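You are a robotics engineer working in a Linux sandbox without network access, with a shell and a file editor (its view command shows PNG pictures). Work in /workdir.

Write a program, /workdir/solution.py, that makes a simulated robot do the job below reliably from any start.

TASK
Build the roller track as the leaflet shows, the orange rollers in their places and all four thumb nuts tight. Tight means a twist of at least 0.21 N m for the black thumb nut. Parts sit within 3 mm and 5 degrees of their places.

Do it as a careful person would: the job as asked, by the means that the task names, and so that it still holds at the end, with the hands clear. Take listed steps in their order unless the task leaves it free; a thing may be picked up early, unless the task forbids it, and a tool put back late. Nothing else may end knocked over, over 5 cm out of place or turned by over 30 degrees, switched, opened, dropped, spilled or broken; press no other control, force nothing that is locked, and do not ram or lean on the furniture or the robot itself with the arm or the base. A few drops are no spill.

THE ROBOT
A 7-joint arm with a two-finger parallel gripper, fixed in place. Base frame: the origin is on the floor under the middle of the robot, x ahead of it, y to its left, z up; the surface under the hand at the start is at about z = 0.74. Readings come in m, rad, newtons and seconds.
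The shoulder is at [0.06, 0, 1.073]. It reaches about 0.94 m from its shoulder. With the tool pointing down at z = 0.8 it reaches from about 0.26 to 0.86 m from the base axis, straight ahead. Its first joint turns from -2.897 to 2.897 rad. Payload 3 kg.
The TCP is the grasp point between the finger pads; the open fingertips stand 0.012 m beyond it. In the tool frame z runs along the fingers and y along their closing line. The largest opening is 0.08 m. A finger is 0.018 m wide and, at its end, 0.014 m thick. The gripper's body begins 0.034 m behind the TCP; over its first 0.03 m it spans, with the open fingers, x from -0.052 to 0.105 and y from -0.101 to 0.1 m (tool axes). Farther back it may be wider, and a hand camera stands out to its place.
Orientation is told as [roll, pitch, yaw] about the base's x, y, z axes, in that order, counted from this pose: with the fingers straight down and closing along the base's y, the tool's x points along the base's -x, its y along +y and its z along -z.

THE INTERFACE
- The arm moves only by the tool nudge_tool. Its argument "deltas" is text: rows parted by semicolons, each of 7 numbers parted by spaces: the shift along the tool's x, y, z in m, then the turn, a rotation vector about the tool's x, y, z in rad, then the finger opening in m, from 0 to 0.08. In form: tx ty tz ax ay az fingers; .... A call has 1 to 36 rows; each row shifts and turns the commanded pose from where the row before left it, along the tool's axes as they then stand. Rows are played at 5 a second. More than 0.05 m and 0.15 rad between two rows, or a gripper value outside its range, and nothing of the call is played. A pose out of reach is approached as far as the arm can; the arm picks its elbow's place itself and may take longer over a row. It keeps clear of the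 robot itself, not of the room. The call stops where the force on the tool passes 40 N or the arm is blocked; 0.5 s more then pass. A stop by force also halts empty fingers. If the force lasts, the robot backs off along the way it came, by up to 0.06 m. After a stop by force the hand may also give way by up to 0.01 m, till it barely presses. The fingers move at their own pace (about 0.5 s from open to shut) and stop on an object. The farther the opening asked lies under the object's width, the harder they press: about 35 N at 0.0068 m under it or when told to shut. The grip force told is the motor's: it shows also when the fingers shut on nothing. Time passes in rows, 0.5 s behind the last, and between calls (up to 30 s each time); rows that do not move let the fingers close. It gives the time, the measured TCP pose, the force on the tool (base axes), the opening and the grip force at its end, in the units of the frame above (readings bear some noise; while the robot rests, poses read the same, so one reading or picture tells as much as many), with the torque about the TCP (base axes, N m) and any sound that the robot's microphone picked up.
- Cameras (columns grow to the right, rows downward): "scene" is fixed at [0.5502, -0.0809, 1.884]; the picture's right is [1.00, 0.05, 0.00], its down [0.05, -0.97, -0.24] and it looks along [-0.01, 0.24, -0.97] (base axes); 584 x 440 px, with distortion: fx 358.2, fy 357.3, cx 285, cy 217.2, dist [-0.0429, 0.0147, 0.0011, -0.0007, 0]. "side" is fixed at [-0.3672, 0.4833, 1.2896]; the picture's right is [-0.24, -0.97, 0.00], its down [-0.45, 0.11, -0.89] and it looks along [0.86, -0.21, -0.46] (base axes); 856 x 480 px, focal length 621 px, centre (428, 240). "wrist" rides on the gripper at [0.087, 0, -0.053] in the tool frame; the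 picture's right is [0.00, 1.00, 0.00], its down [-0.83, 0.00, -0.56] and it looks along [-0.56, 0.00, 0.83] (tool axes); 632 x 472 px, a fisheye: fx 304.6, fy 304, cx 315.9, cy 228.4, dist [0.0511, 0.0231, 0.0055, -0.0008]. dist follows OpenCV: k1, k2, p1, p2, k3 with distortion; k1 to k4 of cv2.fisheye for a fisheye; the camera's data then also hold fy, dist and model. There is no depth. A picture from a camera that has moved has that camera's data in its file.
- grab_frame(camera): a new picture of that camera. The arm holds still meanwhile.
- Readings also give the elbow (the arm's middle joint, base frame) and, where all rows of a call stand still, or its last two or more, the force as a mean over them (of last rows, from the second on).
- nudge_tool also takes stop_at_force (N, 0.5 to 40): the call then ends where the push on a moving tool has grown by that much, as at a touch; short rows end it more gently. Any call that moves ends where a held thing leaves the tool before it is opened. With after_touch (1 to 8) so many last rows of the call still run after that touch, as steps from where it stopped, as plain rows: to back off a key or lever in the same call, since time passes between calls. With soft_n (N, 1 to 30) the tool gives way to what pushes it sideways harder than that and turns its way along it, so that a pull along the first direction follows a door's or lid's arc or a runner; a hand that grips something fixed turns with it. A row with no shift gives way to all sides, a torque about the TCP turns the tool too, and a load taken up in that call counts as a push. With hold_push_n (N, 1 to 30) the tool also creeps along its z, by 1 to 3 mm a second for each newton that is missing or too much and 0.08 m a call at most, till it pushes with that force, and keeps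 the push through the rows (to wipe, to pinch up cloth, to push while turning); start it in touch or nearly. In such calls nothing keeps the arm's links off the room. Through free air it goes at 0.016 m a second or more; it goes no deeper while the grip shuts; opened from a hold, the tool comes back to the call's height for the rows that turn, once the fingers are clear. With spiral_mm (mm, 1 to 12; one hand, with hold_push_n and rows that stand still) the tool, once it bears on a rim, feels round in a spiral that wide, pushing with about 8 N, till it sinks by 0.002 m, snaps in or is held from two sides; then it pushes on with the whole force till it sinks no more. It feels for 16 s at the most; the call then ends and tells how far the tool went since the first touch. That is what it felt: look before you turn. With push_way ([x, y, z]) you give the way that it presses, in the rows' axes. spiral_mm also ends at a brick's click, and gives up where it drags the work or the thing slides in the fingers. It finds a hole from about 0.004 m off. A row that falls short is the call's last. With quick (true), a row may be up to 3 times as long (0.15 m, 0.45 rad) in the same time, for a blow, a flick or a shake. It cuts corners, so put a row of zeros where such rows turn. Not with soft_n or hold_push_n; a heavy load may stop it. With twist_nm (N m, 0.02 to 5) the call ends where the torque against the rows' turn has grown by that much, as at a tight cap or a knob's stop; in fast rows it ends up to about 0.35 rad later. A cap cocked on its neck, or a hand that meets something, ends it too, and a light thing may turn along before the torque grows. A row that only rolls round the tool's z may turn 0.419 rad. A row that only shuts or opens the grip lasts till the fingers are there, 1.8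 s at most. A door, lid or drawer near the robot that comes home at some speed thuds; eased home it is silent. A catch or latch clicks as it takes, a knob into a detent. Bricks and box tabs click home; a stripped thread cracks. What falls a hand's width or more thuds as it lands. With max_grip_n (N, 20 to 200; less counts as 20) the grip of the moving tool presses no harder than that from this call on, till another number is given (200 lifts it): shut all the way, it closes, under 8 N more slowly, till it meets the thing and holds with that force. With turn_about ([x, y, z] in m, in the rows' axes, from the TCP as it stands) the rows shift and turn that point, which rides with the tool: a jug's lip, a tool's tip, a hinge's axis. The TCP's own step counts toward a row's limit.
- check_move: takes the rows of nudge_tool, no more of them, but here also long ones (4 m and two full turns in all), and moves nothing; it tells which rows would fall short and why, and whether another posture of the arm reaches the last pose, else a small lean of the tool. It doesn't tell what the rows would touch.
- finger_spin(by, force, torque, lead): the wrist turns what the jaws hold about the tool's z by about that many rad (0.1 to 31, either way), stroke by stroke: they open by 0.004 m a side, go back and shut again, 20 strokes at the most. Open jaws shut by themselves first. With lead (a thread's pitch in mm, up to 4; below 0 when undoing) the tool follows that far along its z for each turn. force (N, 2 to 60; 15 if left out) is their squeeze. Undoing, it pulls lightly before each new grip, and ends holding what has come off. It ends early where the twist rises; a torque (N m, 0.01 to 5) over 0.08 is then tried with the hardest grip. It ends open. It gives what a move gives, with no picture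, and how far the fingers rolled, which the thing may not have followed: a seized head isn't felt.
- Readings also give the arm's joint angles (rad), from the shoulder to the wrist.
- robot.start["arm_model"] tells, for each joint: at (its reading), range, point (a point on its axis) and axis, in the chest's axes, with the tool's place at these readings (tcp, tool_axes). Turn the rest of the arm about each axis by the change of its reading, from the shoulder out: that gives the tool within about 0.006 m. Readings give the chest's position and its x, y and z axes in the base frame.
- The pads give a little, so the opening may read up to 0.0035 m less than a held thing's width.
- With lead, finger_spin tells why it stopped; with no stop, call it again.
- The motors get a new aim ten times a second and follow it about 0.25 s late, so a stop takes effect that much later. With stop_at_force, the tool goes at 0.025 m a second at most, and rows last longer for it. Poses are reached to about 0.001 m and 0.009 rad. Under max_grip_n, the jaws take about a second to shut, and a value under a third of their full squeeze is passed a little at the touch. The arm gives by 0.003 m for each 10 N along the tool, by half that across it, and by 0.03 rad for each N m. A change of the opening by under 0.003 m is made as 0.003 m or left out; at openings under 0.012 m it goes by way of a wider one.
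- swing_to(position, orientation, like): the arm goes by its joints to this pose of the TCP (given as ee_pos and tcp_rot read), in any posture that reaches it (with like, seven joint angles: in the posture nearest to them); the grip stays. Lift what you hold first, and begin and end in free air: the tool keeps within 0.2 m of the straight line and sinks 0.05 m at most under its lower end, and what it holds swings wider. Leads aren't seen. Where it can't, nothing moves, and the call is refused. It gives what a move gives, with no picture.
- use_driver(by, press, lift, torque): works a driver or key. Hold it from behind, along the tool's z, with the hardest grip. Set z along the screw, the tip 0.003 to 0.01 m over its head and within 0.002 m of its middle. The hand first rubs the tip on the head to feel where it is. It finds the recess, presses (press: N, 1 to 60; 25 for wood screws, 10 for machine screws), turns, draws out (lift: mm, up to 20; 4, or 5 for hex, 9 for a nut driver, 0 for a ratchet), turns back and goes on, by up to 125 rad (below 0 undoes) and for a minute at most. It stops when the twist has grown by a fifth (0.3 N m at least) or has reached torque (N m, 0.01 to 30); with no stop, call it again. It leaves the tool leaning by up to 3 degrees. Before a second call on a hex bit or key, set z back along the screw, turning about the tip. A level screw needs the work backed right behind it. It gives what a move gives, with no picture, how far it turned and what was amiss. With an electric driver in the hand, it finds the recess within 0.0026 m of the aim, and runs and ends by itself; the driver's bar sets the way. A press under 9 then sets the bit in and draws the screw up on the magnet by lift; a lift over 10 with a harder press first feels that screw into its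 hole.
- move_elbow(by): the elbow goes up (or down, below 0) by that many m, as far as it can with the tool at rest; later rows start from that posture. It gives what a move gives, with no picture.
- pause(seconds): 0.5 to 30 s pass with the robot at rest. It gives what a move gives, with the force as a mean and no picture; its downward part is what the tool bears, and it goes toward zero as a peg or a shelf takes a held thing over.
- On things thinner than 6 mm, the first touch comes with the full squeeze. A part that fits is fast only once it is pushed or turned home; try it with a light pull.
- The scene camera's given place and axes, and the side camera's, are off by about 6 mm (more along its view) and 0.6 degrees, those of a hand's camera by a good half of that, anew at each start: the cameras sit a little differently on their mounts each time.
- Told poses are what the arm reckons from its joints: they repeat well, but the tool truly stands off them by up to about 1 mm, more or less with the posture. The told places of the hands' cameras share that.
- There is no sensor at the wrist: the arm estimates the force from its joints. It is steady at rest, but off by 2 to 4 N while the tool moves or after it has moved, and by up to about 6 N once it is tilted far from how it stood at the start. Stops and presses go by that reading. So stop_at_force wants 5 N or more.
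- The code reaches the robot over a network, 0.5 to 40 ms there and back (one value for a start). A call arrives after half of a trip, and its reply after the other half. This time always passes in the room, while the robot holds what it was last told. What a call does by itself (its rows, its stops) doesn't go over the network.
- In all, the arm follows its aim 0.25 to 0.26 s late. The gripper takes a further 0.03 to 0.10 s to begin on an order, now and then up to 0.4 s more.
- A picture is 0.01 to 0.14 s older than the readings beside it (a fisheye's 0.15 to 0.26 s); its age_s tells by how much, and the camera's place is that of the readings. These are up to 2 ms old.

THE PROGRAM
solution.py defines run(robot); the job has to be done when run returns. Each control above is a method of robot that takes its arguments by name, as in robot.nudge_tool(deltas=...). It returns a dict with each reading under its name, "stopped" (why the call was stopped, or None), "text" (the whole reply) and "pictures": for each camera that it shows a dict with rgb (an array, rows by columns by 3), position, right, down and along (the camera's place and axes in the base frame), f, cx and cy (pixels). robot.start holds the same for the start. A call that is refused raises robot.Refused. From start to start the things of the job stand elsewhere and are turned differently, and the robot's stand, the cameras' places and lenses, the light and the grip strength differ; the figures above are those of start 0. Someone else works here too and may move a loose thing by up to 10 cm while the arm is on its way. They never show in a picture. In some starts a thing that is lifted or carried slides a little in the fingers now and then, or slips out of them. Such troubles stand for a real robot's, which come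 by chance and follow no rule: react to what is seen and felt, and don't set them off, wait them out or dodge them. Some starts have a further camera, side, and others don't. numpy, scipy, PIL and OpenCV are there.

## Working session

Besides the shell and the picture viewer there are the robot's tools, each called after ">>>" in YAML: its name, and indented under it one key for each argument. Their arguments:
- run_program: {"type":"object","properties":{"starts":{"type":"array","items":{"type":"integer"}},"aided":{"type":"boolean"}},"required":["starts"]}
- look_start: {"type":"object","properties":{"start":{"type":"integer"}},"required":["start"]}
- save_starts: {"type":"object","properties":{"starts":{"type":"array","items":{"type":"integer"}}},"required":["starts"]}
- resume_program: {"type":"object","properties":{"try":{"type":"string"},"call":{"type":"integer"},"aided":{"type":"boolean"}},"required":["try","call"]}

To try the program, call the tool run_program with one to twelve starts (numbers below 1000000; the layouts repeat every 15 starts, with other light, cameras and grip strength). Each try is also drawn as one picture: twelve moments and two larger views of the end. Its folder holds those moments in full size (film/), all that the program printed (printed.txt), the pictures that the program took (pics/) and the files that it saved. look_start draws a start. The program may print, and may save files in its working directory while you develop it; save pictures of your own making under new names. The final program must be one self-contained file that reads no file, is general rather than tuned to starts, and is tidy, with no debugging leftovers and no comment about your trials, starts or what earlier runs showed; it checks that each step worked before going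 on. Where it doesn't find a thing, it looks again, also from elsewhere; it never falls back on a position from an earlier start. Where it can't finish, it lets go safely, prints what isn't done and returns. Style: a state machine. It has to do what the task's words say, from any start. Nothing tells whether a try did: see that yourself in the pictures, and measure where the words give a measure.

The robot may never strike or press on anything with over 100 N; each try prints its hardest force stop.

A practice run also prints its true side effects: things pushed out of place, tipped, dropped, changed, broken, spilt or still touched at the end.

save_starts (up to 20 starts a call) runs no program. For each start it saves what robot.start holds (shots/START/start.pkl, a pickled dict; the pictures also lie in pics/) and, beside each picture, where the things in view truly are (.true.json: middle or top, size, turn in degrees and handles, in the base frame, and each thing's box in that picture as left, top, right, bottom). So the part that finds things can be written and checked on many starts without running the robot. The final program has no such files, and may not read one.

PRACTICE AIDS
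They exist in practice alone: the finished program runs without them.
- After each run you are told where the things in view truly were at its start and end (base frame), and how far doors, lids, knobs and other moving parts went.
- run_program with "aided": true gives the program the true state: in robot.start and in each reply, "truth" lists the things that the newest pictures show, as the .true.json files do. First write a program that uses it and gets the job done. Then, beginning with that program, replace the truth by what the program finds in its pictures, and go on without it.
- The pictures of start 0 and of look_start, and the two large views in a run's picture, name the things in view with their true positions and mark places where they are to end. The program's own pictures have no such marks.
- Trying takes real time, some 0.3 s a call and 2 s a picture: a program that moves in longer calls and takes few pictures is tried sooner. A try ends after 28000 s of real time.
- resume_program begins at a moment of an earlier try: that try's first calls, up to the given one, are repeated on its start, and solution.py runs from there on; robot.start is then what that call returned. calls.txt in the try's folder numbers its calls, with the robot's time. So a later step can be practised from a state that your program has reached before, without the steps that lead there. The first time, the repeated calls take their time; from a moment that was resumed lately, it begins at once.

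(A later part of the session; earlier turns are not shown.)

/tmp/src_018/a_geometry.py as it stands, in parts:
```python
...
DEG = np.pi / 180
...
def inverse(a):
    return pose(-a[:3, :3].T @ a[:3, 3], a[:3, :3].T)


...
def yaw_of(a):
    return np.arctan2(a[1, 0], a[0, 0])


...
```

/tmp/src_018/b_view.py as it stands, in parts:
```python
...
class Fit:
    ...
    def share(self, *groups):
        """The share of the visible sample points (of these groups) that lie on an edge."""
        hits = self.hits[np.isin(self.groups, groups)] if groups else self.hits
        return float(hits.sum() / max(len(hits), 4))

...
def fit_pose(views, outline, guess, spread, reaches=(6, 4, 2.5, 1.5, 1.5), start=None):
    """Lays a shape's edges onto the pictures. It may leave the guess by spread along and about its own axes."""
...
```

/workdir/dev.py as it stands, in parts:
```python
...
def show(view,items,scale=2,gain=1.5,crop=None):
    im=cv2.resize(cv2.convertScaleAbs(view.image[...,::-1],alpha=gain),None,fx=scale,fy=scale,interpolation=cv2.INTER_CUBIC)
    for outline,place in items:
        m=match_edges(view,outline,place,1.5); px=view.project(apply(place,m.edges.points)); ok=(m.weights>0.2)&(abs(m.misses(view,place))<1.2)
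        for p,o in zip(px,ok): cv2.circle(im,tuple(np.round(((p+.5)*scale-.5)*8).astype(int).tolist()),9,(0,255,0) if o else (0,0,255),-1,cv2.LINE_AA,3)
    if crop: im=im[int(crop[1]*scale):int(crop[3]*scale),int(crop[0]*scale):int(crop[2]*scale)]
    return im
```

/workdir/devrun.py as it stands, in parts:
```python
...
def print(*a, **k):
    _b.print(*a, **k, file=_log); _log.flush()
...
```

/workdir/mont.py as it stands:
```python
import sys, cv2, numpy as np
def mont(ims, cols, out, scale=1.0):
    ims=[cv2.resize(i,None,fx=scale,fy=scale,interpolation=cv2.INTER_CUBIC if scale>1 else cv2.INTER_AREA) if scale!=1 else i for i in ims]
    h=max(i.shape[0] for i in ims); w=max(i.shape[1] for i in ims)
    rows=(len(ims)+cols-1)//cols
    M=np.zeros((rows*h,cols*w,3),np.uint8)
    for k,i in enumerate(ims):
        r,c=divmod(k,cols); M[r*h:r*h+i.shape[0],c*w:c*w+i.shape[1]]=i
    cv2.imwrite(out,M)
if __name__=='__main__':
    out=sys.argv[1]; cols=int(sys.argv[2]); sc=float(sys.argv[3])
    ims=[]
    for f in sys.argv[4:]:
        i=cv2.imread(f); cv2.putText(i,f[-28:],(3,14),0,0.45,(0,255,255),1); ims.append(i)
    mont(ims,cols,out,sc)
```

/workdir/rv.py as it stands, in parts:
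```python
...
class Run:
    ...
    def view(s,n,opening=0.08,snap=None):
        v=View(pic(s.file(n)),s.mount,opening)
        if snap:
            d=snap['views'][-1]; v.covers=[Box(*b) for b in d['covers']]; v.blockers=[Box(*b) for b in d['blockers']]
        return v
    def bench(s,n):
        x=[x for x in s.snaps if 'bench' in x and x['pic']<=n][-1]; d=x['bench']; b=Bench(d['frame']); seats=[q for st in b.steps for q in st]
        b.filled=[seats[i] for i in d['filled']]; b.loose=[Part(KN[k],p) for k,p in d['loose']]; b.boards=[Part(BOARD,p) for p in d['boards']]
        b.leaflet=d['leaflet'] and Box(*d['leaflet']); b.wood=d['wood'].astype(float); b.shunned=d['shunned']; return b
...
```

```bash
cd /workdir && cat src/j_builder.py; cat ex/u1.py; cat lg.sh; cat rv.py; cat t26.py; cat t28.py
```

```text
# ------------------------------------------------------------------ the state machine

class State(Enum):
    FIND_FRAME = auto()
    SURVEY = auto()
    CHOOSE = auto()
    INSPECT = auto()
    GRASP = auto()
    CARRY = auto()
    ALIGN = auto()
    INSERT = auto()
    RELEASE = auto()
    CHECK = auto()
    REACH_NUT = auto()
    TURN_NUT = auto()
    CHECK_NUT = auto()
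    PUT_BACK = auto()
    FINISH = auto()


MOST_SURVEYS, MOST_MOVES = 12, 70
SEATED = 0.0035      # m
TOUCH = 7.0          # N
TIGHT = 0.3          # N m
STALLS = 3
THREAD_TURN = 2 * np.pi * THREAD_LENGTH / THREAD_PITCH
NUDGES = 0.0012 * np.array([(0, 0, 0), -X, X, Y, -Y, -2 * X, 2 * X])   # of a part's aim, try by try


class Builder:
    """Each state is a method that does its step, checks it, and returns the next state."""

    def __init__(self, robot):
        self.robot = robot
        self.arm = Arm(robot)
        self.bench = Bench(np.eye(4))
        self.table = None     # the colour of the table top
        self.plan = None
        self.held = None      # the part between the fingers, in the tool's axes
        self.target = None    # the pose that this part is to take
        self.nudge = None     # how far it is aimed off that, in its own axes
        self.stroke = None
        self.turn_left = 0.0  # the angle that the nut at hand should have yet to go
        self.tight = []
        self.surveys = self.moves = self.tries = self.stalls = 0

    def run(self):
        state = State.FIND_FRAME
        try:
            while state is not State.FINISH:
                state = getattr(self, state.name.lower())()
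        except self.robot.Refused as refusal:
            print("The robot refused a call:", refusal)
        self.finish()

    # ---- helpers

    def skin(self):
        """Points on the hand and on what it holds, in the tool's axes."""
        return np.concatenate([hand_skin(self.arm.width // 0.01 * 0.01 + 0.01, 0.0), *([self.held.skin[::11]] if self.held else [])])

    def travel(self, goal, **options):
        if apart(self.arm.aim, goal) < 0.02:
            return self.arm.settle(goal, **options)
        return self.arm.settle(*self.bench.route(self.arm.aim, goal, self.skin()), **options)

    def holding(self):
        return abs(self.arm.width - self.held.kind.grip.width) < 0.004

    def withdraw(self):
        """Opens the fingers and draws them off the part."""
        arm, self.held = self.arm, None
        arm.move(opening=self.plan.kind.grip.opening, rest=1)
        arm.move(shifted(arm.aim, 0.02 * way_out(arm.aim)), shift=0.01)
        arm.settle(shifted(arm.aim, 0.045 * way_out(arm.aim)))

    def look_twice(self):
        """Two pictures from a little way apart, which together tell heights."""
        arm = self.arm
        first = arm.look()
        self.travel(aloft(max((shifted(arm.aim, side * 0.06 * arm.aim[:3, 1]) for side in (-1, 1)), key=reach_left), self.skin()))
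        return [first, arm.look()]

    def shun(self, tool):
        self.bench.shunned.append(tool)

    def lost(self):
        self.held = None
        self.arm.move(opening=self.plan.kind.grip.opening, rest=1)
        return State.SURVEY

    # ---- states

    def find_frame(self):
        pictures = self.robot.start["pictures"]
        found = find_frame([View(pictures["wrist"], opening=self.arm.width)]) if self.table is None else None
        for angle in (0, 40, -40, 80, -80, 20, -20):
            if found is None:
                yaw = angle * DEG
                self.travel(viewpoint(SHOULDER + 0.3 * heading(yaw) + 0.07 * Z, yaw), opening=WIDE)
                found = find_frame([self.arm.look()])
        if found is None:
            return State.FINISH
        self.bench.frame = level_frame(found.pose)
        return State.SURVEY

    def survey(self):
        arm, bench = self.arm, self.bench
        if self.surveys == MOST_SURVEYS:
            return State.FINISH
        views = []
        for spot in survey_poses(bench.frame, arm.tool, self.surveys):
            self.travel(spot)
            if arm.opening != WIDE:
                arm.move(opening=WIDE, rest=2)
            views.append(arm.look())
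        self.surveys += 1
        if self.table is None:
            mount, frame, share = calibrate(views, bench.frame)
            if share < 0.5:
                return State.FIND_FRAME
            arm.mount, views = mount, [view.moved(view.told @ mount) for view in views]
            self.table = table_colour(views, frame)
        else:
            frame = fit_frame(views, bench.frame, bench.filled)
            if frame is None:
                return State.FIND_FRAME
        bench.frame = level_frame(frame)
        take_stock(bench, Survey(views, frame[:3, 3], self.table))
        return State.CHOOSE

    def choose(self):
        self.moves += 1
        if not self.bench.free_seats() or self.moves > MOST_MOVES:
            return State.FINISH
        self.plan, self.tries, self.nudge = self.bench.choose(), 0, NUDGES[0]
        return State.INSPECT if self.plan else State.SURVEY

    def inspect(self):
        """Measures the part from right over it."""
        plan, bench = self.plan, self.bench
        others = bench.frame_boxes() + [part.solid for part in bench.loose + bench.fitted() if part is not plan.part]
        for height in (0.075 if plan.kind.small else 0.06, 0.13):
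            if not self.travel(shifted(plan.grasp, height * way_out(plan.grasp)), opening=plan.kind.grip.opening):
                self.shun(plan.grasp)
                return State.CHOOSE
            part = fit_lying([self.arm.look().behind(others)], plan.part)
            if part:
                moved = part.distance(plan.part)
                plan.part.pose = part.pose
                return State.GRASP if moved < 0.006 else State.CHOOSE
        return State.SURVEY

    def grasp(self):
        arm, plan = self.arm, self.plan
        near = shifted(plan.grasp, 0.03 * way_out(plan.grasp))
        if arm.settle(near):
            arm.move(plan.grasp, stop_at_force=TOUCH + 1)
        if np.linalg.norm(arm.tool[:3, 3] - plan.grasp[:3, 3]) < 0.003:
            arm.move(opening=0.0, rest=1)
            self.held = Part(plan.kind, inverse(plan.hold))
            self.held.pose[[0, 2], 3] = (inverse(arm.tool) @ plan.lying)[[0, 2], 3]
            if self.holding():
                self.held = fit_held(arm.look(), self.held, False) or self.held
                self.bench.loose.remove(plan.part)
                return State.CARRY
        self.shun(plan.grasp)
        self.withdraw()
        return State.CHOOSE

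    def carry(self):
        arm, plan = self.arm, self.plan
        self.target = self.bench.frame @ plan.goal
        arm.move(raised(arm.aim, 0.02), shift=0.01)
        if self.holding():
            arrived = self.travel(aloft(self.target @ plan.hold, self.skin()))
        if not self.holding():
            return self.lost()
        return State.ALIGN if arrived else State.PUT_BACK

    def measure(self):
        """Measures the held part and the frame in one picture. Tells whether both were found."""
        bench, view = self.bench, self.arm.look()
        held = fit_held(view, self.held, True)
        self.held = held or self.held
        frame = fit_frame([view.behind([part.solid for part in [self.held.at(view.tool), *bench.loose]])], bench.frame, bench.filled)
        if frame is not None:
            bench.frame, self.target = frame, frame @ self.plan.goal
        return held is not None and frame is not None

    def over_target(self, height):
        """The tool's pose that has the held part this high over its target."""
        return raised(self.target, height) @ pose(self.nudge) @ inverse(self.held.pose)

    def align(self):
        """Brings the part right over its seat, first from on high, then from close by."""
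        entry = self.plan.kind.grip.entry
        for _ in range(2):
            seen = self.measure()
            if not self.holding():
                return self.lost()
            if not seen or not self.travel(self.over_target(entry + 0.006)):
                return State.PUT_BACK if self.holding() else self.lost()
        return State.INSERT

    def insert(self):
        arm, plan, grip = self.arm, self.plan, self.plan.kind.grip
        rest = plan.short + 0.0005
        entered = self.over_target(max(grip.entry - 0.010, rest))
        arm.move(entered, shift=0.002, stop_at_force=2 * TOUCH)
        arm.move(rest=2)
        if plan.kind is NUT and arm.tool[2, 3] > entered[2, 3] + 0.0025:
            arm.feel_in()
        self.measure()
        if not self.holding():
            return self.lost()
        heights = self.held.at(arm.tool).ends[:, 2] - self.target[2, 3]
        if heights.max() < grip.entry - 0.004:
            if heights.mean() > rest + 0.001 and grip.entry > 0.015:
                arm.move(raised(arm.aim, rest - heights.mean()), shift=0.004, stop_at_force=TOUCH)
            return State.RELEASE
        arm.settle(raised(arm.aim, 0.02), shift=0.01)
        self.tries += 1
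        if self.tries == len(NUDGES):
            return State.PUT_BACK
        if plan.kind.shape is ROLLER_SHAPE and np.ptp(heights) > 0.003:
            # The axle's higher end has come down beyond its notch.
            self.nudge = self.nudge + 0.0009 * X * np.sign(heights[0] - heights[1])
        else:
            self.nudge = NUDGES[self.tries]
        return State.ALIGN

    def release(self):
        self.withdraw()
        return State.CHECK

    def check(self):
        bench, seat = self.bench, self.plan.seat
        wanted = seat.at(bench.frame)
        part = fit_seated(self.look_twice(), wanted)
        if part is None:
            return State.SURVEY
        if part.distance(wanted) > SEATED or not seat.is_seat:
            bench.loose.append(part)
            return State.CHOOSE
        bench.filled.append(seat)
        self.turn_left, self.tries = THREAD_TURN, 0
        return State.REACH_NUT if seat.kind is NUT else State.CHOOSE

    def reach_nut(self):
        """Sets the open fingers round the nut that has just been put on."""
        self.stroke, self.stalls = self.bench.stroke(self.plan.seat), 0
        if self.stroke is None:
            return State.CHOOSE
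        tool = self.stroke.tool(self.stroke.first, self.turn_left)
        if self.travel(shifted(tool, 0.035 * way_out(tool))) and self.arm.move(tool, stop_at_force=TOUCH + 1):
            return State.TURN_NUT
        self.withdraw()
        return State.CHECK_NUT

    def turn_nut(self):
        """One stroke. The twist reading is rough, so a stop has to be borne out by two more, in short and slow strokes."""
        arm, stroke = self.arm, self.stroke
        arm.move(opening=0.0, rest=1)
        last, step = (max(stroke.first - 0.7, stroke.last), 0.04) if self.stalls else (stroke.last, 0.14)
        through = arm.play(stroke.path(last, step, self.turn_left), twist_nm=TIGHT)
        self.stalls = 0 if through else self.stalls + 1
        self.turn_left -= stroke.first - facing(arm.aim)
        arm.move(opening=NUT.grip.opening, rest=1)
        if self.stalls < STALLS and self.turn_left > -0.4 * THREAD_TURN:
            if arm.settle(stroke.tool(stroke.first, self.turn_left), angle=0.4, quick=True):
                return State.TURN_NUT
        self.withdraw()
        return State.CHECK_NUT

    def check_nut(self):
        """A nut is tight if it has withstood the twist and is seen to be down on the rail."""
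        nut = fit_seated(self.look_twice(), self.stroke.nut)
        if nut:
            height = nut.pose[2, 3] - self.stroke.nut.pose[2, 3]
            if height < 0.0015 and self.stalls == STALLS:
                self.tight.append(self.plan.seat)
                return State.CHOOSE
            self.turn_left = THREAD_TURN * np.clip(height / THREAD_LENGTH, 0, 1)
        self.tries += 1
        return State.REACH_NUT if self.tries < 4 else State.CHOOSE

    def put_back(self):
        """Lays the part down where it was taken from."""
        tool = self.plan.lying @ inverse(self.held.pose)
        self.shun(self.target @ self.plan.hold)
        if self.travel(raised(tool, 0.04)):
            self.arm.move(tool, shift=0.004, stop_at_force=TOUCH)
        self.withdraw()
        return State.SURVEY

    def finish(self):
        if self.held:
            self.put_back()
        self.arm.settle(raised(aloft(self.arm.aim, self.skin()), 0.08))
        undone = [f"{seat.kind.name} not in place" for step in self.bench.steps for seat in step if seat not in self.bench.filled]
        undone += [f"{seat.kind.name} not tight" for seat in self.bench.filled if seat.kind is NUT and seat not in self.tight]
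        print("Not done: " + ", ".join(undone) if undone else "The roller track is built, and its four thumb nuts are tight.")


def run(robot):
    Builder(robot).run()
_D['until'] = lambda s: s.surveys > 3 or s.moves > 34
#!/bin/bash
# lg.sh run : fits and states only
grep -v '^   #\|^      ' runs/$1/log.txt | cut -c1-${2:-200}
from dev import *
KN={k.name:k for k in (GREY_ROLLER,ORANGE_ROLLER,END_STOP,KEEPER,RAIL,SPACER,NUT,BOARD)}
class Run:
    def __init__(s,name):
        s.dir='/workdir/runs/'+name; s.snaps=pickle.load(open(s.dir+'/snaps.pkl','rb'))
        s.files=sorted(glob.glob(s.dir+'/pics/*wrist.png')); s.mount=next((x['mount'] for x in s.snaps if x['fn']=='survey'),np.eye(4))
        s.off=1 if os.path.basename(s.files[0]).startswith('000') else 0
    def file(s,n): return s.files[n-1+s.off]
    def at(s,n,fn=None): return [x for x in s.snaps if x['pic']==n and (fn is None or x['fn']==fn)]
    def view(s,n,opening=0.08,snap=None):
        v=View(pic(s.file(n)),s.mount,opening)
        if snap:
            d=snap['views'][-1]; v.covers=[Box(*b) for b in d['covers']]; v.blockers=[Box(*b) for b in d['blockers']]
        return v
    def bench(s,n):
        x=[x for x in s.snaps if 'bench' in x and x['pic']<=n][-1]; d=x['bench']; b=Bench(d['frame']); seats=[q for st in b.steps for q in st]
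        b.filled=[seats[i] for i in d['filled']]; b.loose=[Part(KN[k],p) for k,p in d['loose']]; b.boards=[Part(BOARD,p) for p in d['boards']]
        b.leaflet=d['leaflet'] and Box(*d['leaflet']); b.wood=d['wood'].astype(float); b.shunned=d['shunned']; return b
    def draw(s,n,scale=1,gain=1.5,marks=True):
        xs=[x for x in s.at(n) if 'fit' in x]
        im=cv2.resize(cv2.convertScaleAbs(cv2.imread(s.file(n)),alpha=gain),None,fx=scale,fy=scale,interpolation=cv2.INTER_CUBIC)
        for x in xs if marks else []:
            v=s.view(n,snap=x); o=partial(track_outline,s.bench(n).filled) if x['kind']=='frame' else KN[x['kind']].shape.outline
            m=match_edges(v,o,x['fit'],1.5); px=v.project(apply(x['fit'],m.edges.points)); ok=(m.weights>0.2)&(abs(m.misses(v,x['fit']))<1.2)
            for p,k in zip(px,ok): cv2.circle(im,tuple(np.round(((p+.5)*scale-.5)*8).astype(int).tolist()),9,(0,255,0) if k else (0,0,255),-1,cv2.LINE_AA,3)
        cv2.putText(im,f'{s.dir[-11:]} {n} '+' '.join(x['fn'][4:]+'%.2f'%x['q'] for x in xs),(60,16),0,0.5,(0,255,255),1); return im
if __name__=='__main__':
    # rv.py cols scale run:pic,pic ...
    ims=[]
    for a in sys.argv[3:]:
        r,ps=a.split(':'); R=Run(r); ims+=[R.draw(abs(int(p)),float(sys.argv[2]),marks=int(p)>0) for p in ps.split(',')]
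    mont(ims,int(sys.argv[1]),'v/rv.png')
from rv import *
import re
# seated parts against where the frame fit put their seats, in the heading's axes
for d in sorted(glob.glob('runs/'+sys.argv[1]+'_*')):
    R=Run(d[5:]); out={}
    for i,x in enumerate(R.snaps):
        if x['fn']!='fit_seated' or x['kind'] not in sys.argv[2:]: continue
        if x['kind']=='thumb nut' and x['guess'][2,3]<.838: continue
        k=KN[x['kind']]; vs=[]
        for n,dd in zip((x['pic']-1,x['pic']),x['views']):
            v=R.view(n); v.covers=[Box(*b) for b in dd['covers']]; vs.append(v)
        f=refit(vs,Part(k,x['guess']),[.003,.003,.003,.001,.001 if k.small else .03,.02]); h=turn(Z*-np.arctan2(-vs[0].tool[0,1],vs[0].tool[1,1]))
        held=[y for y in R.snaps[:i] if y['fn']=='fit_held'][-1]
        out.setdefault(x['kind'],[]).append('@%d %s|%s'%(x['pic'],np.round(h@(f.pose[:3,3]-x['guess'][:3,3])*1e3,1),np.round(h@(held['fit'][:3,3]-x['guess'][:3,3])*1e3,1)))
    for k,v in out.items(): print(d[-3:],k[:6],'; '.join(v))
import re,sys
# t28.py run from to : condensed log between two pictures
L=open('runs/'+sys.argv[1]+'/log.txt').read().split('\n'); a,b=sys.argv[2:4]
i=next(k for k,l in enumerate(L) if l.endswith('grab '+a)); j=next(k for k,l in enumerate(L) if l.endswith('grab '+b))
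for l in L[i-6:j+3]:
    if l.startswith('      ') or 'grab' in l: continue
    l=re.sub(r' T \[[^]]*\]| t [\d.]+|stop_at_force| mm| deg','',l).replace(', ',' ')
    if len(sys.argv)>4 and l.startswith('   #') and '=' not in l: continue
    print(l[:170])
```

```bash
cd /workdir && cat dev.py; cat > t29.py <<'E'
from rv import *
# frame estimates over a run, against the first survey's (frame axes, mm at the four studs), and held-part residuals at the insert
for d in sys.argv[1:]:
    R=Run(d); s0=next(x for x in R.snaps if x['fn']=='survey'); F0=s0['bench']['frame']; print(d,'yaw %.0f'%(yaw_of(F0)/DEG))
    line='';last=None
    for x in R.snaps:
        if x['fn']=='fit_held': last=x['kind']
        if x['fn']=='fit_frame':
            e=inverse(F0)@x['fit']; line+=' %s@%d(%.1f %.1f %.1f)'%(last[:2] if last else '',x['pic'],e[0,3]*1e3,e[1,3]*1e3,yaw_of(e)*110)
    print(line)
E
python3 t29.py 018_start9 018_start12
```

```text
import sys,glob,json,pickle,os,time
sys.path.insert(0,'/workdir')
exec(''.join(open(f).read() for f in sorted(glob.glob('/workdir/src/[a-y]_*.py'))))
from mont import mont
np.set_printoptions(suppress=True,linewidth=160)
def pic(path):
    d=json.load(open(path.replace('.png','.json'))); d['rgb']=cv2.imread(path)[...,::-1]; return d
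def show(view,items,scale=2,gain=1.5,crop=None):
    im=cv2.resize(cv2.convertScaleAbs(view.image[...,::-1],alpha=gain),None,fx=scale,fy=scale,interpolation=cv2.INTER_CUBIC)
    for outline,place in items:
        m=match_edges(view,outline,place,1.5); px=view.project(apply(place,m.edges.points)); ok=(m.weights>0.2)&(abs(m.misses(view,place))<1.2)
        for p,o in zip(px,ok): cv2.circle(im,tuple(np.round(((p+.5)*scale-.5)*8).astype(int).tolist()),9,(0,255,0) if o else (0,0,255),-1,cv2.LINE_AA,3)
    if crop: im=im[int(crop[1]*scale):int(crop[3]*scale),int(crop[0]*scale):int(crop[2]*scale)]
    return im
018_start9 yaw 142
 gr@13(-0.1 0.7 -0.0) gr@14(0.2 0.7 -0.0) gr@15(-0.1 0.6 0.0) or@20(-0.1 0.9 0.1) or@21(-0.2 0.6 0.1) or@22(-0.0 0.5 0.1) or@27(-0.2 -0.3 -0.0) or@28(-0.2 -0.4 0.3) or@29(-0.4 -0.4 0.2) or@30(0.1 -0.1 0.1) or@31(-0.1 -0.1 0.2) or@32(-0.1 0.1 -0.0) gr@37(-0.1 0.1 0.2) gr@38(0.3 -0.1 0.5) gr@39(0.6 0.0 0.5) gr@40(0.4 -0.0 0.6) gr@41(0.6 0.0 0.7) gr@42(0.5 -0.3 0.5) gr@47(-0.1 0.6 -0.1) gr@48(0.1 0.1 0.2) gr@49(0.2 -0.1 0.1) gr@50(0.3 0.1 0.3) gr@51(0.1 0.0 0.2) gr@52(0.1 -0.2 0.1) gr@57(-0.2 0.5 0.1) gr@58(-0.1 -0.1 0.1) gr@59(0.4 0.1 0.3) gr@64(-0.3 0.3 0.1) gr@65(0.1 0.9 -0.1) gr@66(0.5 -0.0 0.7) en@71(-0.7 -0.3 0.4) en@72(-0.4 0.4 -0.0) en@73(-0.2 0.6 -0.1) ke@78(-0.3 -0.0 0.0) ke@79(-0.0 0.0 -0.1) ke@80(-0.5 -0.4 -0.2) ke@85(-0.9 -0.5 -0.0) ke@86(-0.9 -0.4 0.1) ke@87(-1.0 -0.3 -0.0) ke@88(-0.8 -0.6 0.0) ke@89(-0.7 -0.4 0.1) ke@90(-0.8 -0.8 0.2) ke@91(-1.0 -0.7 0.0) ke@92(-0.9 -0.7 0.1) ke@93(-0.8 -0.4 0.0) ke@94(-0.8 -0.5 0.1) ke@95(-0.8 -0.3 0.0) ke@96(-1.0 0.0 -0.0) sp@101(-0.3 0.4 0.2) sp@102(-0.4 0.2 0.2) sp@103(-0.1 0.0 0.2) sp@108(-0.2 0.3 0.0) sp@109(-0.2 0.3 -0.0) sp@110(-0.3 0.3 -0.1) sp@115(-0.5 0.0 0.2) sp@116(-0.5 0.0 0.3) sp@117(-0.5 -0.1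 0.3) sp@122(-0.7 0.5 0.3) sp@123(-0.5 0.7 0.2) sp@124(-0.6 0.6 0.2) ra@129(-0.7 -0.5 0.1) ra@130(-0.7 -0.3 0.1) ra@131(-0.9 -0.6 0.2) ra@132(-0.9 -0.5 0.1) ra@133(-0.8 -0.8 0.2) ra@134(-1.3 -0.5 0.1) ra@135(-1.1 -0.7 0.2) ra@136(-0.9 -0.8 0.1) ra@137(-1.0 -0.5 0.1) ra@138(-0.8 -0.7 0.1) ra@139(-1.0 -0.8 0.1) ra@140(-0.9 -0.3 0.2) ra@145(0.3 0.2 0.1) ra@146(0.3 0.1 -0.2) ra@147(0.2 0.1 -0.2) th@152(-0.8 0.2 -0.1) th@153(-1.0 0.3 -0.2) th@154(-0.9 0.8 -0.0) th@161(-0.5 0.7 0.1) th@162(-0.5 0.6 0.1) th@163(-0.4 0.5 0.1) th@170(-1.2 0.6 0.0) th@171(-1.2 0.5 -0.0) th@172(-1.0 0.6 -0.0) th@179(-1.3 0.0 0.2) th@180(-1.2 0.2 0.0) th@181(-1.1 -0.1 0.2)
018_start12 yaw 145
 gr@13(0.1 0.1 -0.1) gr@14(0.5 0.0 0.0) gr@15(-0.2 0.1 0.3) gr@16(0.4 0.0 0.0) gr@17(0.7 -0.1 -0.1) gr@18(1.1 0.1 -0.2) or@23(0.2 0.5 0.1) or@24(0.1 -0.0 0.1) or@25(0.4 -0.0 0.1) gr@30(0.2 -0.1 -0.0) gr@31(0.5 -0.1 0.0) gr@32(0.6 -0.2 -0.0) or@37(0.1 -0.0 0.1) or@38(-0.0 -0.5 0.4) or@39(-0.3 -0.7 0.3) or@40(0.1 -0.3 0.2) or@41(0.1 -0.4 0.1) or@42(-0.5 -0.6 0.1) gr@47(0.1 0.1 0.0) gr@48(0.3 0.1 0.0) gr@49(0.2 0.1 0.1) gr@50(0.4 0.2 0.1) gr@51(0.4 0.1 0.1) gr@52(0.2 0.3 0.0) gr@53(0.3 0.2 0.1) gr@54(0.4 0.1 0.0) gr@55(0.5 0.1 0.1) gr@60(0.3 0.4 -0.1) gr@61(0.4 -0.3 0.1) gr@62(0.3 -0.7 -0.0) gr@67(0.1 -0.1 -1.0) gr@68(1.0 -0.2 -0.3) gr@69(1.0 -0.3 -0.3) gr@70(1.0 -0.1 -0.3) gr@71(0.9 -0.2 -0.3) gr@72(0.5 -0.4 -0.2) en@77(0.3 0.3 -0.1) en@78(0.8 0.3 -0.1) en@79(0.6 0.2 -0.1) ke@84(-0.5 -0.5 -0.2) ke@85(-0.3 -0.8 -0.1) ke@86(-0.5 -1.1 -0.0) ke@87(-0.5 -0.4 -0.2) ke@88(-0.5 -0.7 -0.0) ke@89(-0.3 -0.8 -0.1) ke@90(-0.5 -0.5 -0.2) ke@91(-0.7 -0.6 0.0) ke@92(-0.4 -0.6 -0.0) ke@93(-0.6 -0.6 -0.2) ke@94(-0.6 -0.3 -0.2) ke@95(-0.4 -0.7 -0.0) ke@100(-0.5 0.4 0.1) ke@101(-0.5 0.7 -0.2) ke@102(-0.4 0.8 -0.1) sp@107(-0.2 0.0 0.2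) sp@108(-0.3 -0.2 0.3) sp@109(-0.1 0.0 0.3) sp@114(0.1 0.2 0.0) sp@115(-0.0 -0.0 0.0) sp@116(0.1 0.3 -0.0) sp@121(0.3 0.2 -0.1) sp@122(0.2 0.1 -0.2) sp@123(0.1 0.4 -0.3) sp@128(0.6 0.3 -0.2) sp@129(0.5 0.1 -0.2) sp@130(0.6 0.0 -0.3) ra@135(-0.5 -0.5 -0.0) ra@136(-0.6 -0.7 -0.0) ra@137(-0.6 -0.9 -0.0) ra@138(-0.5 -0.5 -0.1) ra@139(-0.7 -0.9 0.0) ra@140(-0.8 -1.0 0.1) ra@141(-0.5 -0.6 -0.1) ra@142(-0.8 -1.0 0.1) ra@143(-0.5 -1.0 0.1) ra@144(-0.7 -0.8 -0.1) ra@145(-0.5 -0.6 -0.0) ra@146(-0.6 -0.8 0.0) ra@151(-0.2 0.2 0.1) ra@152(-0.4 0.5 -0.0) ra@153(-0.6 0.5 -0.1) th@158(-0.2 0.0 0.2) th@159(-0.2 0.1 0.3) th@160(-0.0 0.0 0.2) th@167(-0.1 -0.1 0.1) th@168(-0.3 -0.2 0.3) th@169(-0.2 0.1 0.3) th@176(0.8 0.4 0.1) th@177(0.9 0.4 -0.1) th@178(0.7 0.6 -0.4) th@187(0.1 0.4 0.2) th@188(0.3 0.1 0.3) th@189(0.4 0.0 0.4)
```

```bash
cd /workdir && ls runs/018_start9 && grep -h '!!' runs/018_*/log.txt | sed 's/@.*//' | sort | uniq -c | sort -rn; cat runs/018_start9/printed.txt | head
```

```text
calls.txt
film
film.png
log.txt
pics
printed.txt
snaps.pkl
solution.py
     10 !! insert>ALIGN rail 
     10 !! insert>ALIGN keeper 
      9 !! insert>ALIGN grey roller 
      6 !! insert>ALIGN spacer 
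      3 !! insert>ALIGN orange roller 
      2 !! unseated end stop 
      2 !! inspect>SURVEY thumb nut 
      1 !! inspect>CHOOSE end stop 
      1 !! grasp>CHOOSE thumb nut 
      1 !! check_nut>REACH_NUT thumb nut 
      1 !! carry>SURVEY rail 
      1 !! carry>SURVEY keeper 
filled 20 tight 4 t 1378.3 pics 185 cpu 99; insert>ALIGN orange roller @29; insert>ALIGN grey roller @39; insert>ALIGN grey roller @49; insert>ALIGN keeper @87; insert>ALIGN keeper @90; insert>ALIGN keeper @93; insert>ALIGN rail @131; insert>ALIGN rail @134; insert>ALIGN rail @137; spiral@153; nut -2; nut -2; nut -3; fit_held-fail@178; spiral@180; nut -3
```

```bash
cd /workdir && python3 t28.py 018_start12 133 146 | cut -c1-190 | head -70; python3 rv.py 2 1.3 018_start12:135,136,137,146
```

```text
   fit_seated @132 OK q 0.71 n 22:0.8 48:0.8 32:0.5 [-1.0 0.1 -0.1; -1.5 -0.8 0.0]
== CHOOSE 
   plan rail from [0.733  0.0917 0.76  ] to [-0.009 -0.103  0.034] offset 30 tilt -0 short 0
== INSPECT rail
   #400  21  [0.7212 0.064 0.8277] [0.003 0.002 1.162] F [2.3 0.5 -0.9] w 0.0343 0.0 
   fit_lying @133 OK q 0.98 0.98 n 78:1.0 8:1.0 32:1.0 [0.6 0.6 0.0; 0.0 0.0 -0.3]
== GRASP rail
   #402  4  [0.7208 0.0649 0.7986] [0.003 0.0 1.154] F [0.8 1.3 0.8] w 0.0343 0.0 
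   #403  1 =8.0 [0.7206 0.0645 0.7682] [0.003 0.002 1.154] F [-0.1 2.2 0.5] w 0.0343 0.1 
   #404  1  [0.7213 0.0652 0.7685] [0.003 0.0 1.154] F [0.3 1.3 0.9] w 0.0215 25.6 
   fit_held @134 OK q 0.85 0.84 n 46:1.0 16:0.7 [0.2 0.3 0.0; -0.0 0.0 0.1] [0.1 0.4 0.5; -0.0 -0.0 0.1]
== CARRY rail
   #406  2  [0.7207 0.0654 0.7881] [0.005 0.002 1.154] F [1.3 -0.2 -2.2] w 0.0215 26.1 
   #407  19  [0.6197 0.4624 0.879] [-0.001 0.002 2.537] F [0.4 -0.7 0.2] w 0.0215 26.5 
== ALIGN rail
   fit_held @135 OK q 0.81 0.81 n 46:0.7 16:1.0 [0.1 0.0 0.0; -0.0 0.0 0.0] [0.1 0.1 0.3; -0.0 -0.1 0.0]
   fit_frame @135 OK q 0.70 n 2:0.2 14:0.2 535:1.0 [-1.1 -0.6 0.0; 0.0 0.0 0.1]
   #409  8  [0.6206 0.4627 0.8589] [-0.001 0.002 2.537] F [2.0 -1.0 0.1] w 0.0215 26.1 
   fit_held @136 OK q 0.82 0.87 n 45:0.8 16:1.0 [0.0 -0.0 0.0; -0.0 0.0 -0.0] [0.1 0.3 2.3; -0.0 -1.2 0.1]
   fit_frame @136 OK q 0.64 n 1:0.0 14:0.2 462:0.9 [-0.1 -0.2 0.0; 0.0 0.0 -0.0]
   #411  4  [0.6206 0.4627 0.8589] [-0.001 0.002 2.537] F [2.0 -1.0 0.1] w 0.0215 25.7 
== INSERT rail
   #412  8 =14.0 [0.6207 0.4636 0.8477] [-0.004 0.01 2.541] F [-3.0 -0.2 8.9] w 0.0215 26.2 
   #413  2  [0.6207 0.4637 0.8476] [-0.004 0.01 2.541] F [-2.7 0.1 8.6] w 0.0215 26.2 
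   fit_held @137 OK q 0.42 0.79 n 49:0.7 16:0.9 [0.2 0.3 1.3; 0.0 1.7 0.2] [0.2 0.3 1.3; 0.0 1.7 0.2]
   fit_frame @137 OK q 0.70 n 1:0.0 13:0.6 423:0.9 [-0.0 -0.2 0.0; 0.0 0.0 0.0]
   #415  5  [0.621 0.4622 0.8626] [-0.002 0.002 2.538] F [1.2 -0.3 -1.6] w 0.0215 25.6 
!! insert>ALIGN rail @137
== ALIGN rail
   fit_held @138 OK q 0.78 0.77 n 49:0.8 16:0.8 [0.0 0.1 -0.0; -0.0 0.0 0.1] [-0.1 0.1 -0.5; -0.0 0.4 0.1]
   fit_frame @138 OK q 0.71 n 1:0.2 14:0.4 475:0.9 [0.1 0.4 0.0; 0.0 0.0 -0.0]
   #417  4  [0.6222 0.4612 0.8572] [0.0 -0.03 2.529] F [2.3 0.1 -1.3] w 0.0215 26.3 
   fit_held @139 OK q 0.82 0.81 n 49:0.8 16:0.9 [-0.0 0.0 -0.0; -0.0 0.0 0.0] [-0.0 0.0 -0.4; -0.0 0.3 0.0]
   fit_frame @139 OK q 0.65 n 1:0.0 14:0.4 476:0.9 [-0.2 -0.5 0.0; 0.0 0.0 0.1]
   #419  4  [0.6229 0.4619 0.8573] [0.0 -0.031 2.529] F [1.7 0.1 -1.4] w 0.0215 26.0 
== INSERT rail
   #420  8 =14.0 [0.6229 0.4621 0.8531] [-0.002 -0.037 2.531] F [1.5 0.9 0.9] w 0.0215 25.6 STOP
   #421  2  [0.6228 0.4622 0.8534] [-0.001 -0.035 2.531] F [2.1 1.1 0.7] w 0.0215 25.6 
   fit_held @140 OK q 0.61 0.84 n 47:0.8 16:0.9 [-0.0 0.0 0.1; -0.0 -0.9 0.0] [-0.0 0.0 0.1; -0.0 -0.9 0.0]
   fit_frame @140 OK q 0.65 n 1:0.0 14:0.4 439:0.9 [-0.1 -0.0 0.0; 0.0 0.0 0.1]
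   #423  5  [0.6229 0.462 0.8727] [-0.002 -0.028 2.531] F [1.2 0.3 -1.8] w 0.0215 25.4 
!! insert>ALIGN rail @140
== ALIGN rail
   fit_held @141 OK q 0.84 0.81 n 47:0.7 16:1.0 [-0.1 0.0 -0.0; -0.0 0.0 -0.0] [-0.1 0.0 -0.1; -0.0 0.2 -0.0]
   fit_frame @141 OK q 0.70 n 1:0.0 14:0.4 494:1.0 [0.3 0.4 0.0; 0.0 0.0 -0.1]
   #425  4  [0.6206 0.463 0.8575] [0.0 -0.019 2.531] F [1.7 0.2 -1.2] w 0.0215 25.8 
   fit_held @142 OK q 0.86 0.86 n 47:0.8 16:0.9 [0.0 -0.0 0.0; -0.0 0.0 -0.0] [0.0 -0.0 0.1; -0.0 -0.0 -0.0]
   fit_frame @142 OK q 0.71 n 1:0.0 14:0.5 458:0.9 [-0.3 -0.4 0.0; 0.0 0.0 0.1]
   #427  4  [0.6212 0.4639 0.8573] [0.0 -0.019 2.531] F [1.3 0.2 -0.8] w 0.0215 25.7 
== INSERT rail
   #428  9 =14.0 [0.6211 0.4639 0.8535] [0.0 -0.021 2.534] F [1.5 -0.3 1.3] w 0.0215 26.0 STOP
   #429  2  [0.6211 0.4639 0.8536] [0.0 -0.019 2.534] F [1.4 -0.4 1.2] w 0.0215 26.5 
   fit_held @143 OK q 0.69 0.89 n 45:0.8 16:1.0 [0.0 -0.0 0.7; -0.0 -1.0 -0.0] [0.0 -0.0 0.7; -0.0 -1.0 -0.0]
   fit_frame @143 OK q 0.65 n 1:0.0 14:0.3 441:0.9 [0.3 -0.0 0.0; 0.0 0.0 0.0]
   #431  5  [0.6202 0.4636 0.8726] [0.0 -0.014 2.533] F [1.5 0.1 -1.4] w 0.0215 26.4 
!! insert>ALIGN rail @143
== ALIGN rail
   fit_held @144 OK q 0.81 0.82 n 47:0.7 16:1.0 [-0.0 -0.0 -0.0; -0.0 0.0 -0.0] [-0.1 -0.0 -0.3; -0.0 0.2 -0.0]
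   fit_frame @144 OK q 0.69 n 2:0.1 14:0.3 497:1.0 [-0.1 0.3 0.0; 0.0 0.0 -0.1]
   #433  4  [0.6208 0.4615 0.8568] [0.002 0.002 2.533] F [1.0 1.7 -0.9] w 0.0215 25.5 
   fit_held @145 OK q 0.85 0.85 n 45:0.8 16:0.9 [0.0 0.0 -0.0; -0.0 -0.0 -0.0] [0.0 0.0 -0.1; -0.0 0.0 -0.0]
   fit_frame @145 OK q 0.72 n 1:0.1 14:0.5 457:0.9 [0.1 0.1 0.0; 0.0 0.0 0.0]
   #435  4  [0.6208 0.4616 0.8568] [0.002 0.002 2.533] F [1.0 1.6 -0.9] w 0.0215 25.9 
== INSERT rail
   #436  8 =14.0 [0.6202 0.462 0.8408] [0.004 0.002 2.533] F [1.2 0.3 -0.2] w 0.0215 26.2 
   #437  2  [0.6202 0.4621 0.8411] [0.002 0.002 2.533] F [1.5 0.2 -0.3] w 0.0215 25.4 
   fit_held @146 OK q 0.79 0.78 n 45:0.7 16:0.9 [-0.0 -0.0 0.0; -0.0 0.0 -0.0] [0.0 -0.0 0.4; -0.0 -0.2 -0.0]
   fit_frame @146 OK q 0.73 n 1:0.0 10:0.7 415:0.9 [-0.1 -0.2 0.0; 0.0 0.0 0.0]
```

View /workdir/v/rv.png

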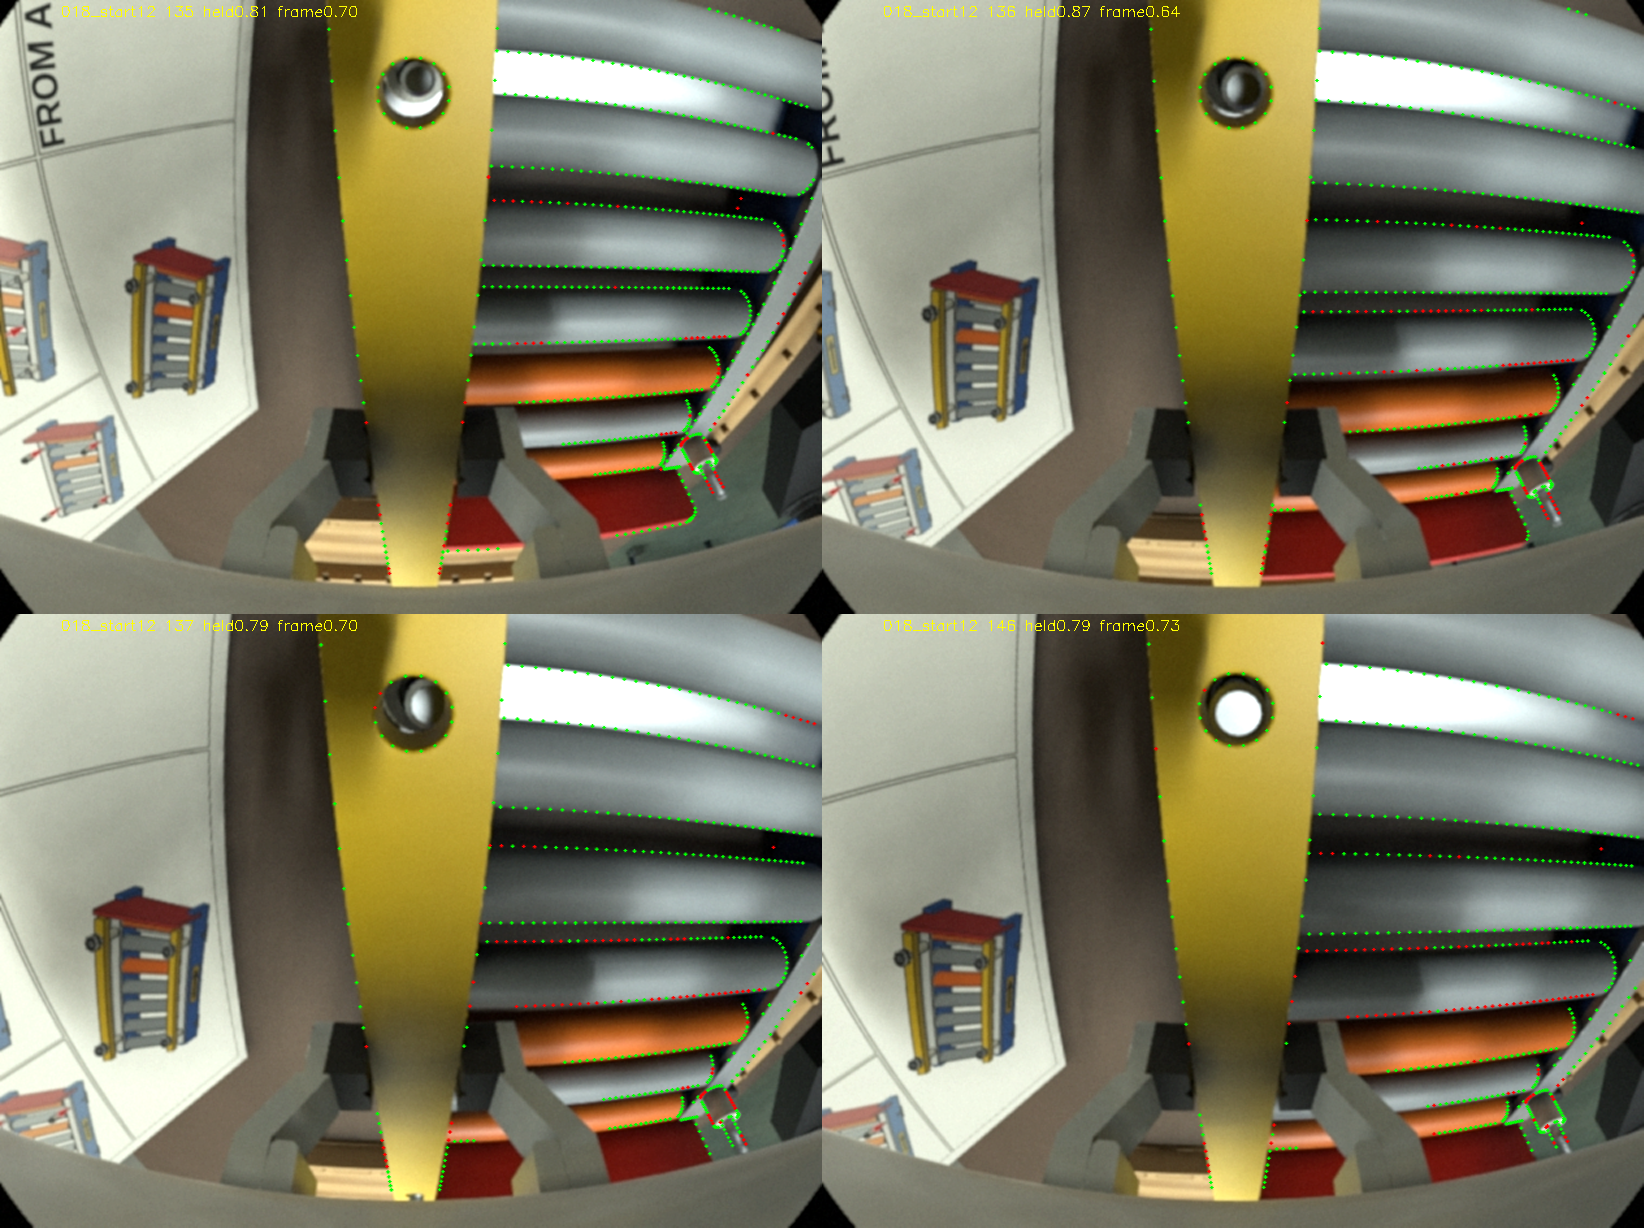

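```bash
cd /workdir && cat > t30.py <<'E'
from rv import *
# frame fit on given pictures (without held part), drawn
ims=[]
for a in sys.argv[1:]:
    r,ps=a.split(':'); R=Run(r); F0=next(x for x in R.snaps if x['fn']=='survey')['bench']['frame']
    for n in map(int,ps.split(',')):
        b=R.bench(n+1); v=R.view(n,0.03); o=partial(track_outline,b.filled)
        f=fit_pose([v],o,F0,[0.002, 0.002, 0.0004, 0.001, 0.001, 0.008]); e=inverse(F0)@f.pose
        print(r,n,'(%.1f %.1f %.1f)'%(e[0,3]*1e3,e[1,3]*1e3,yaw_of(e)*110),*[f'{k}={(f.groups == k).sum()}:{f.share(k):.1f}' for k in np.unique(f.groups)])
        ims.append(show(v,[(o,f.pose)],1.3))
mont(ims,2,'v/rv.png')
E
python3 t30.py 018_start12:98,104,125,132
```

```text
018_start12 98 (0.2 0.4 0.4) 0=68:1.0 1=12:1.0 2=13:0.8 4=11:0.9 5=88:0.8
018_start12 104 (-0.2 0.1 0.0) 0=39:1.0 4=60:0.6 5=581:0.9
018_start12 125 (0.1 0.2 -0.1) 0=45:1.0 1=22:0.8 4=23:0.7 5=634:0.9
018_start12 132 (0.5 0.1 -0.2) 0=2:0.2 4=14:0.6 5=307:0.9
```

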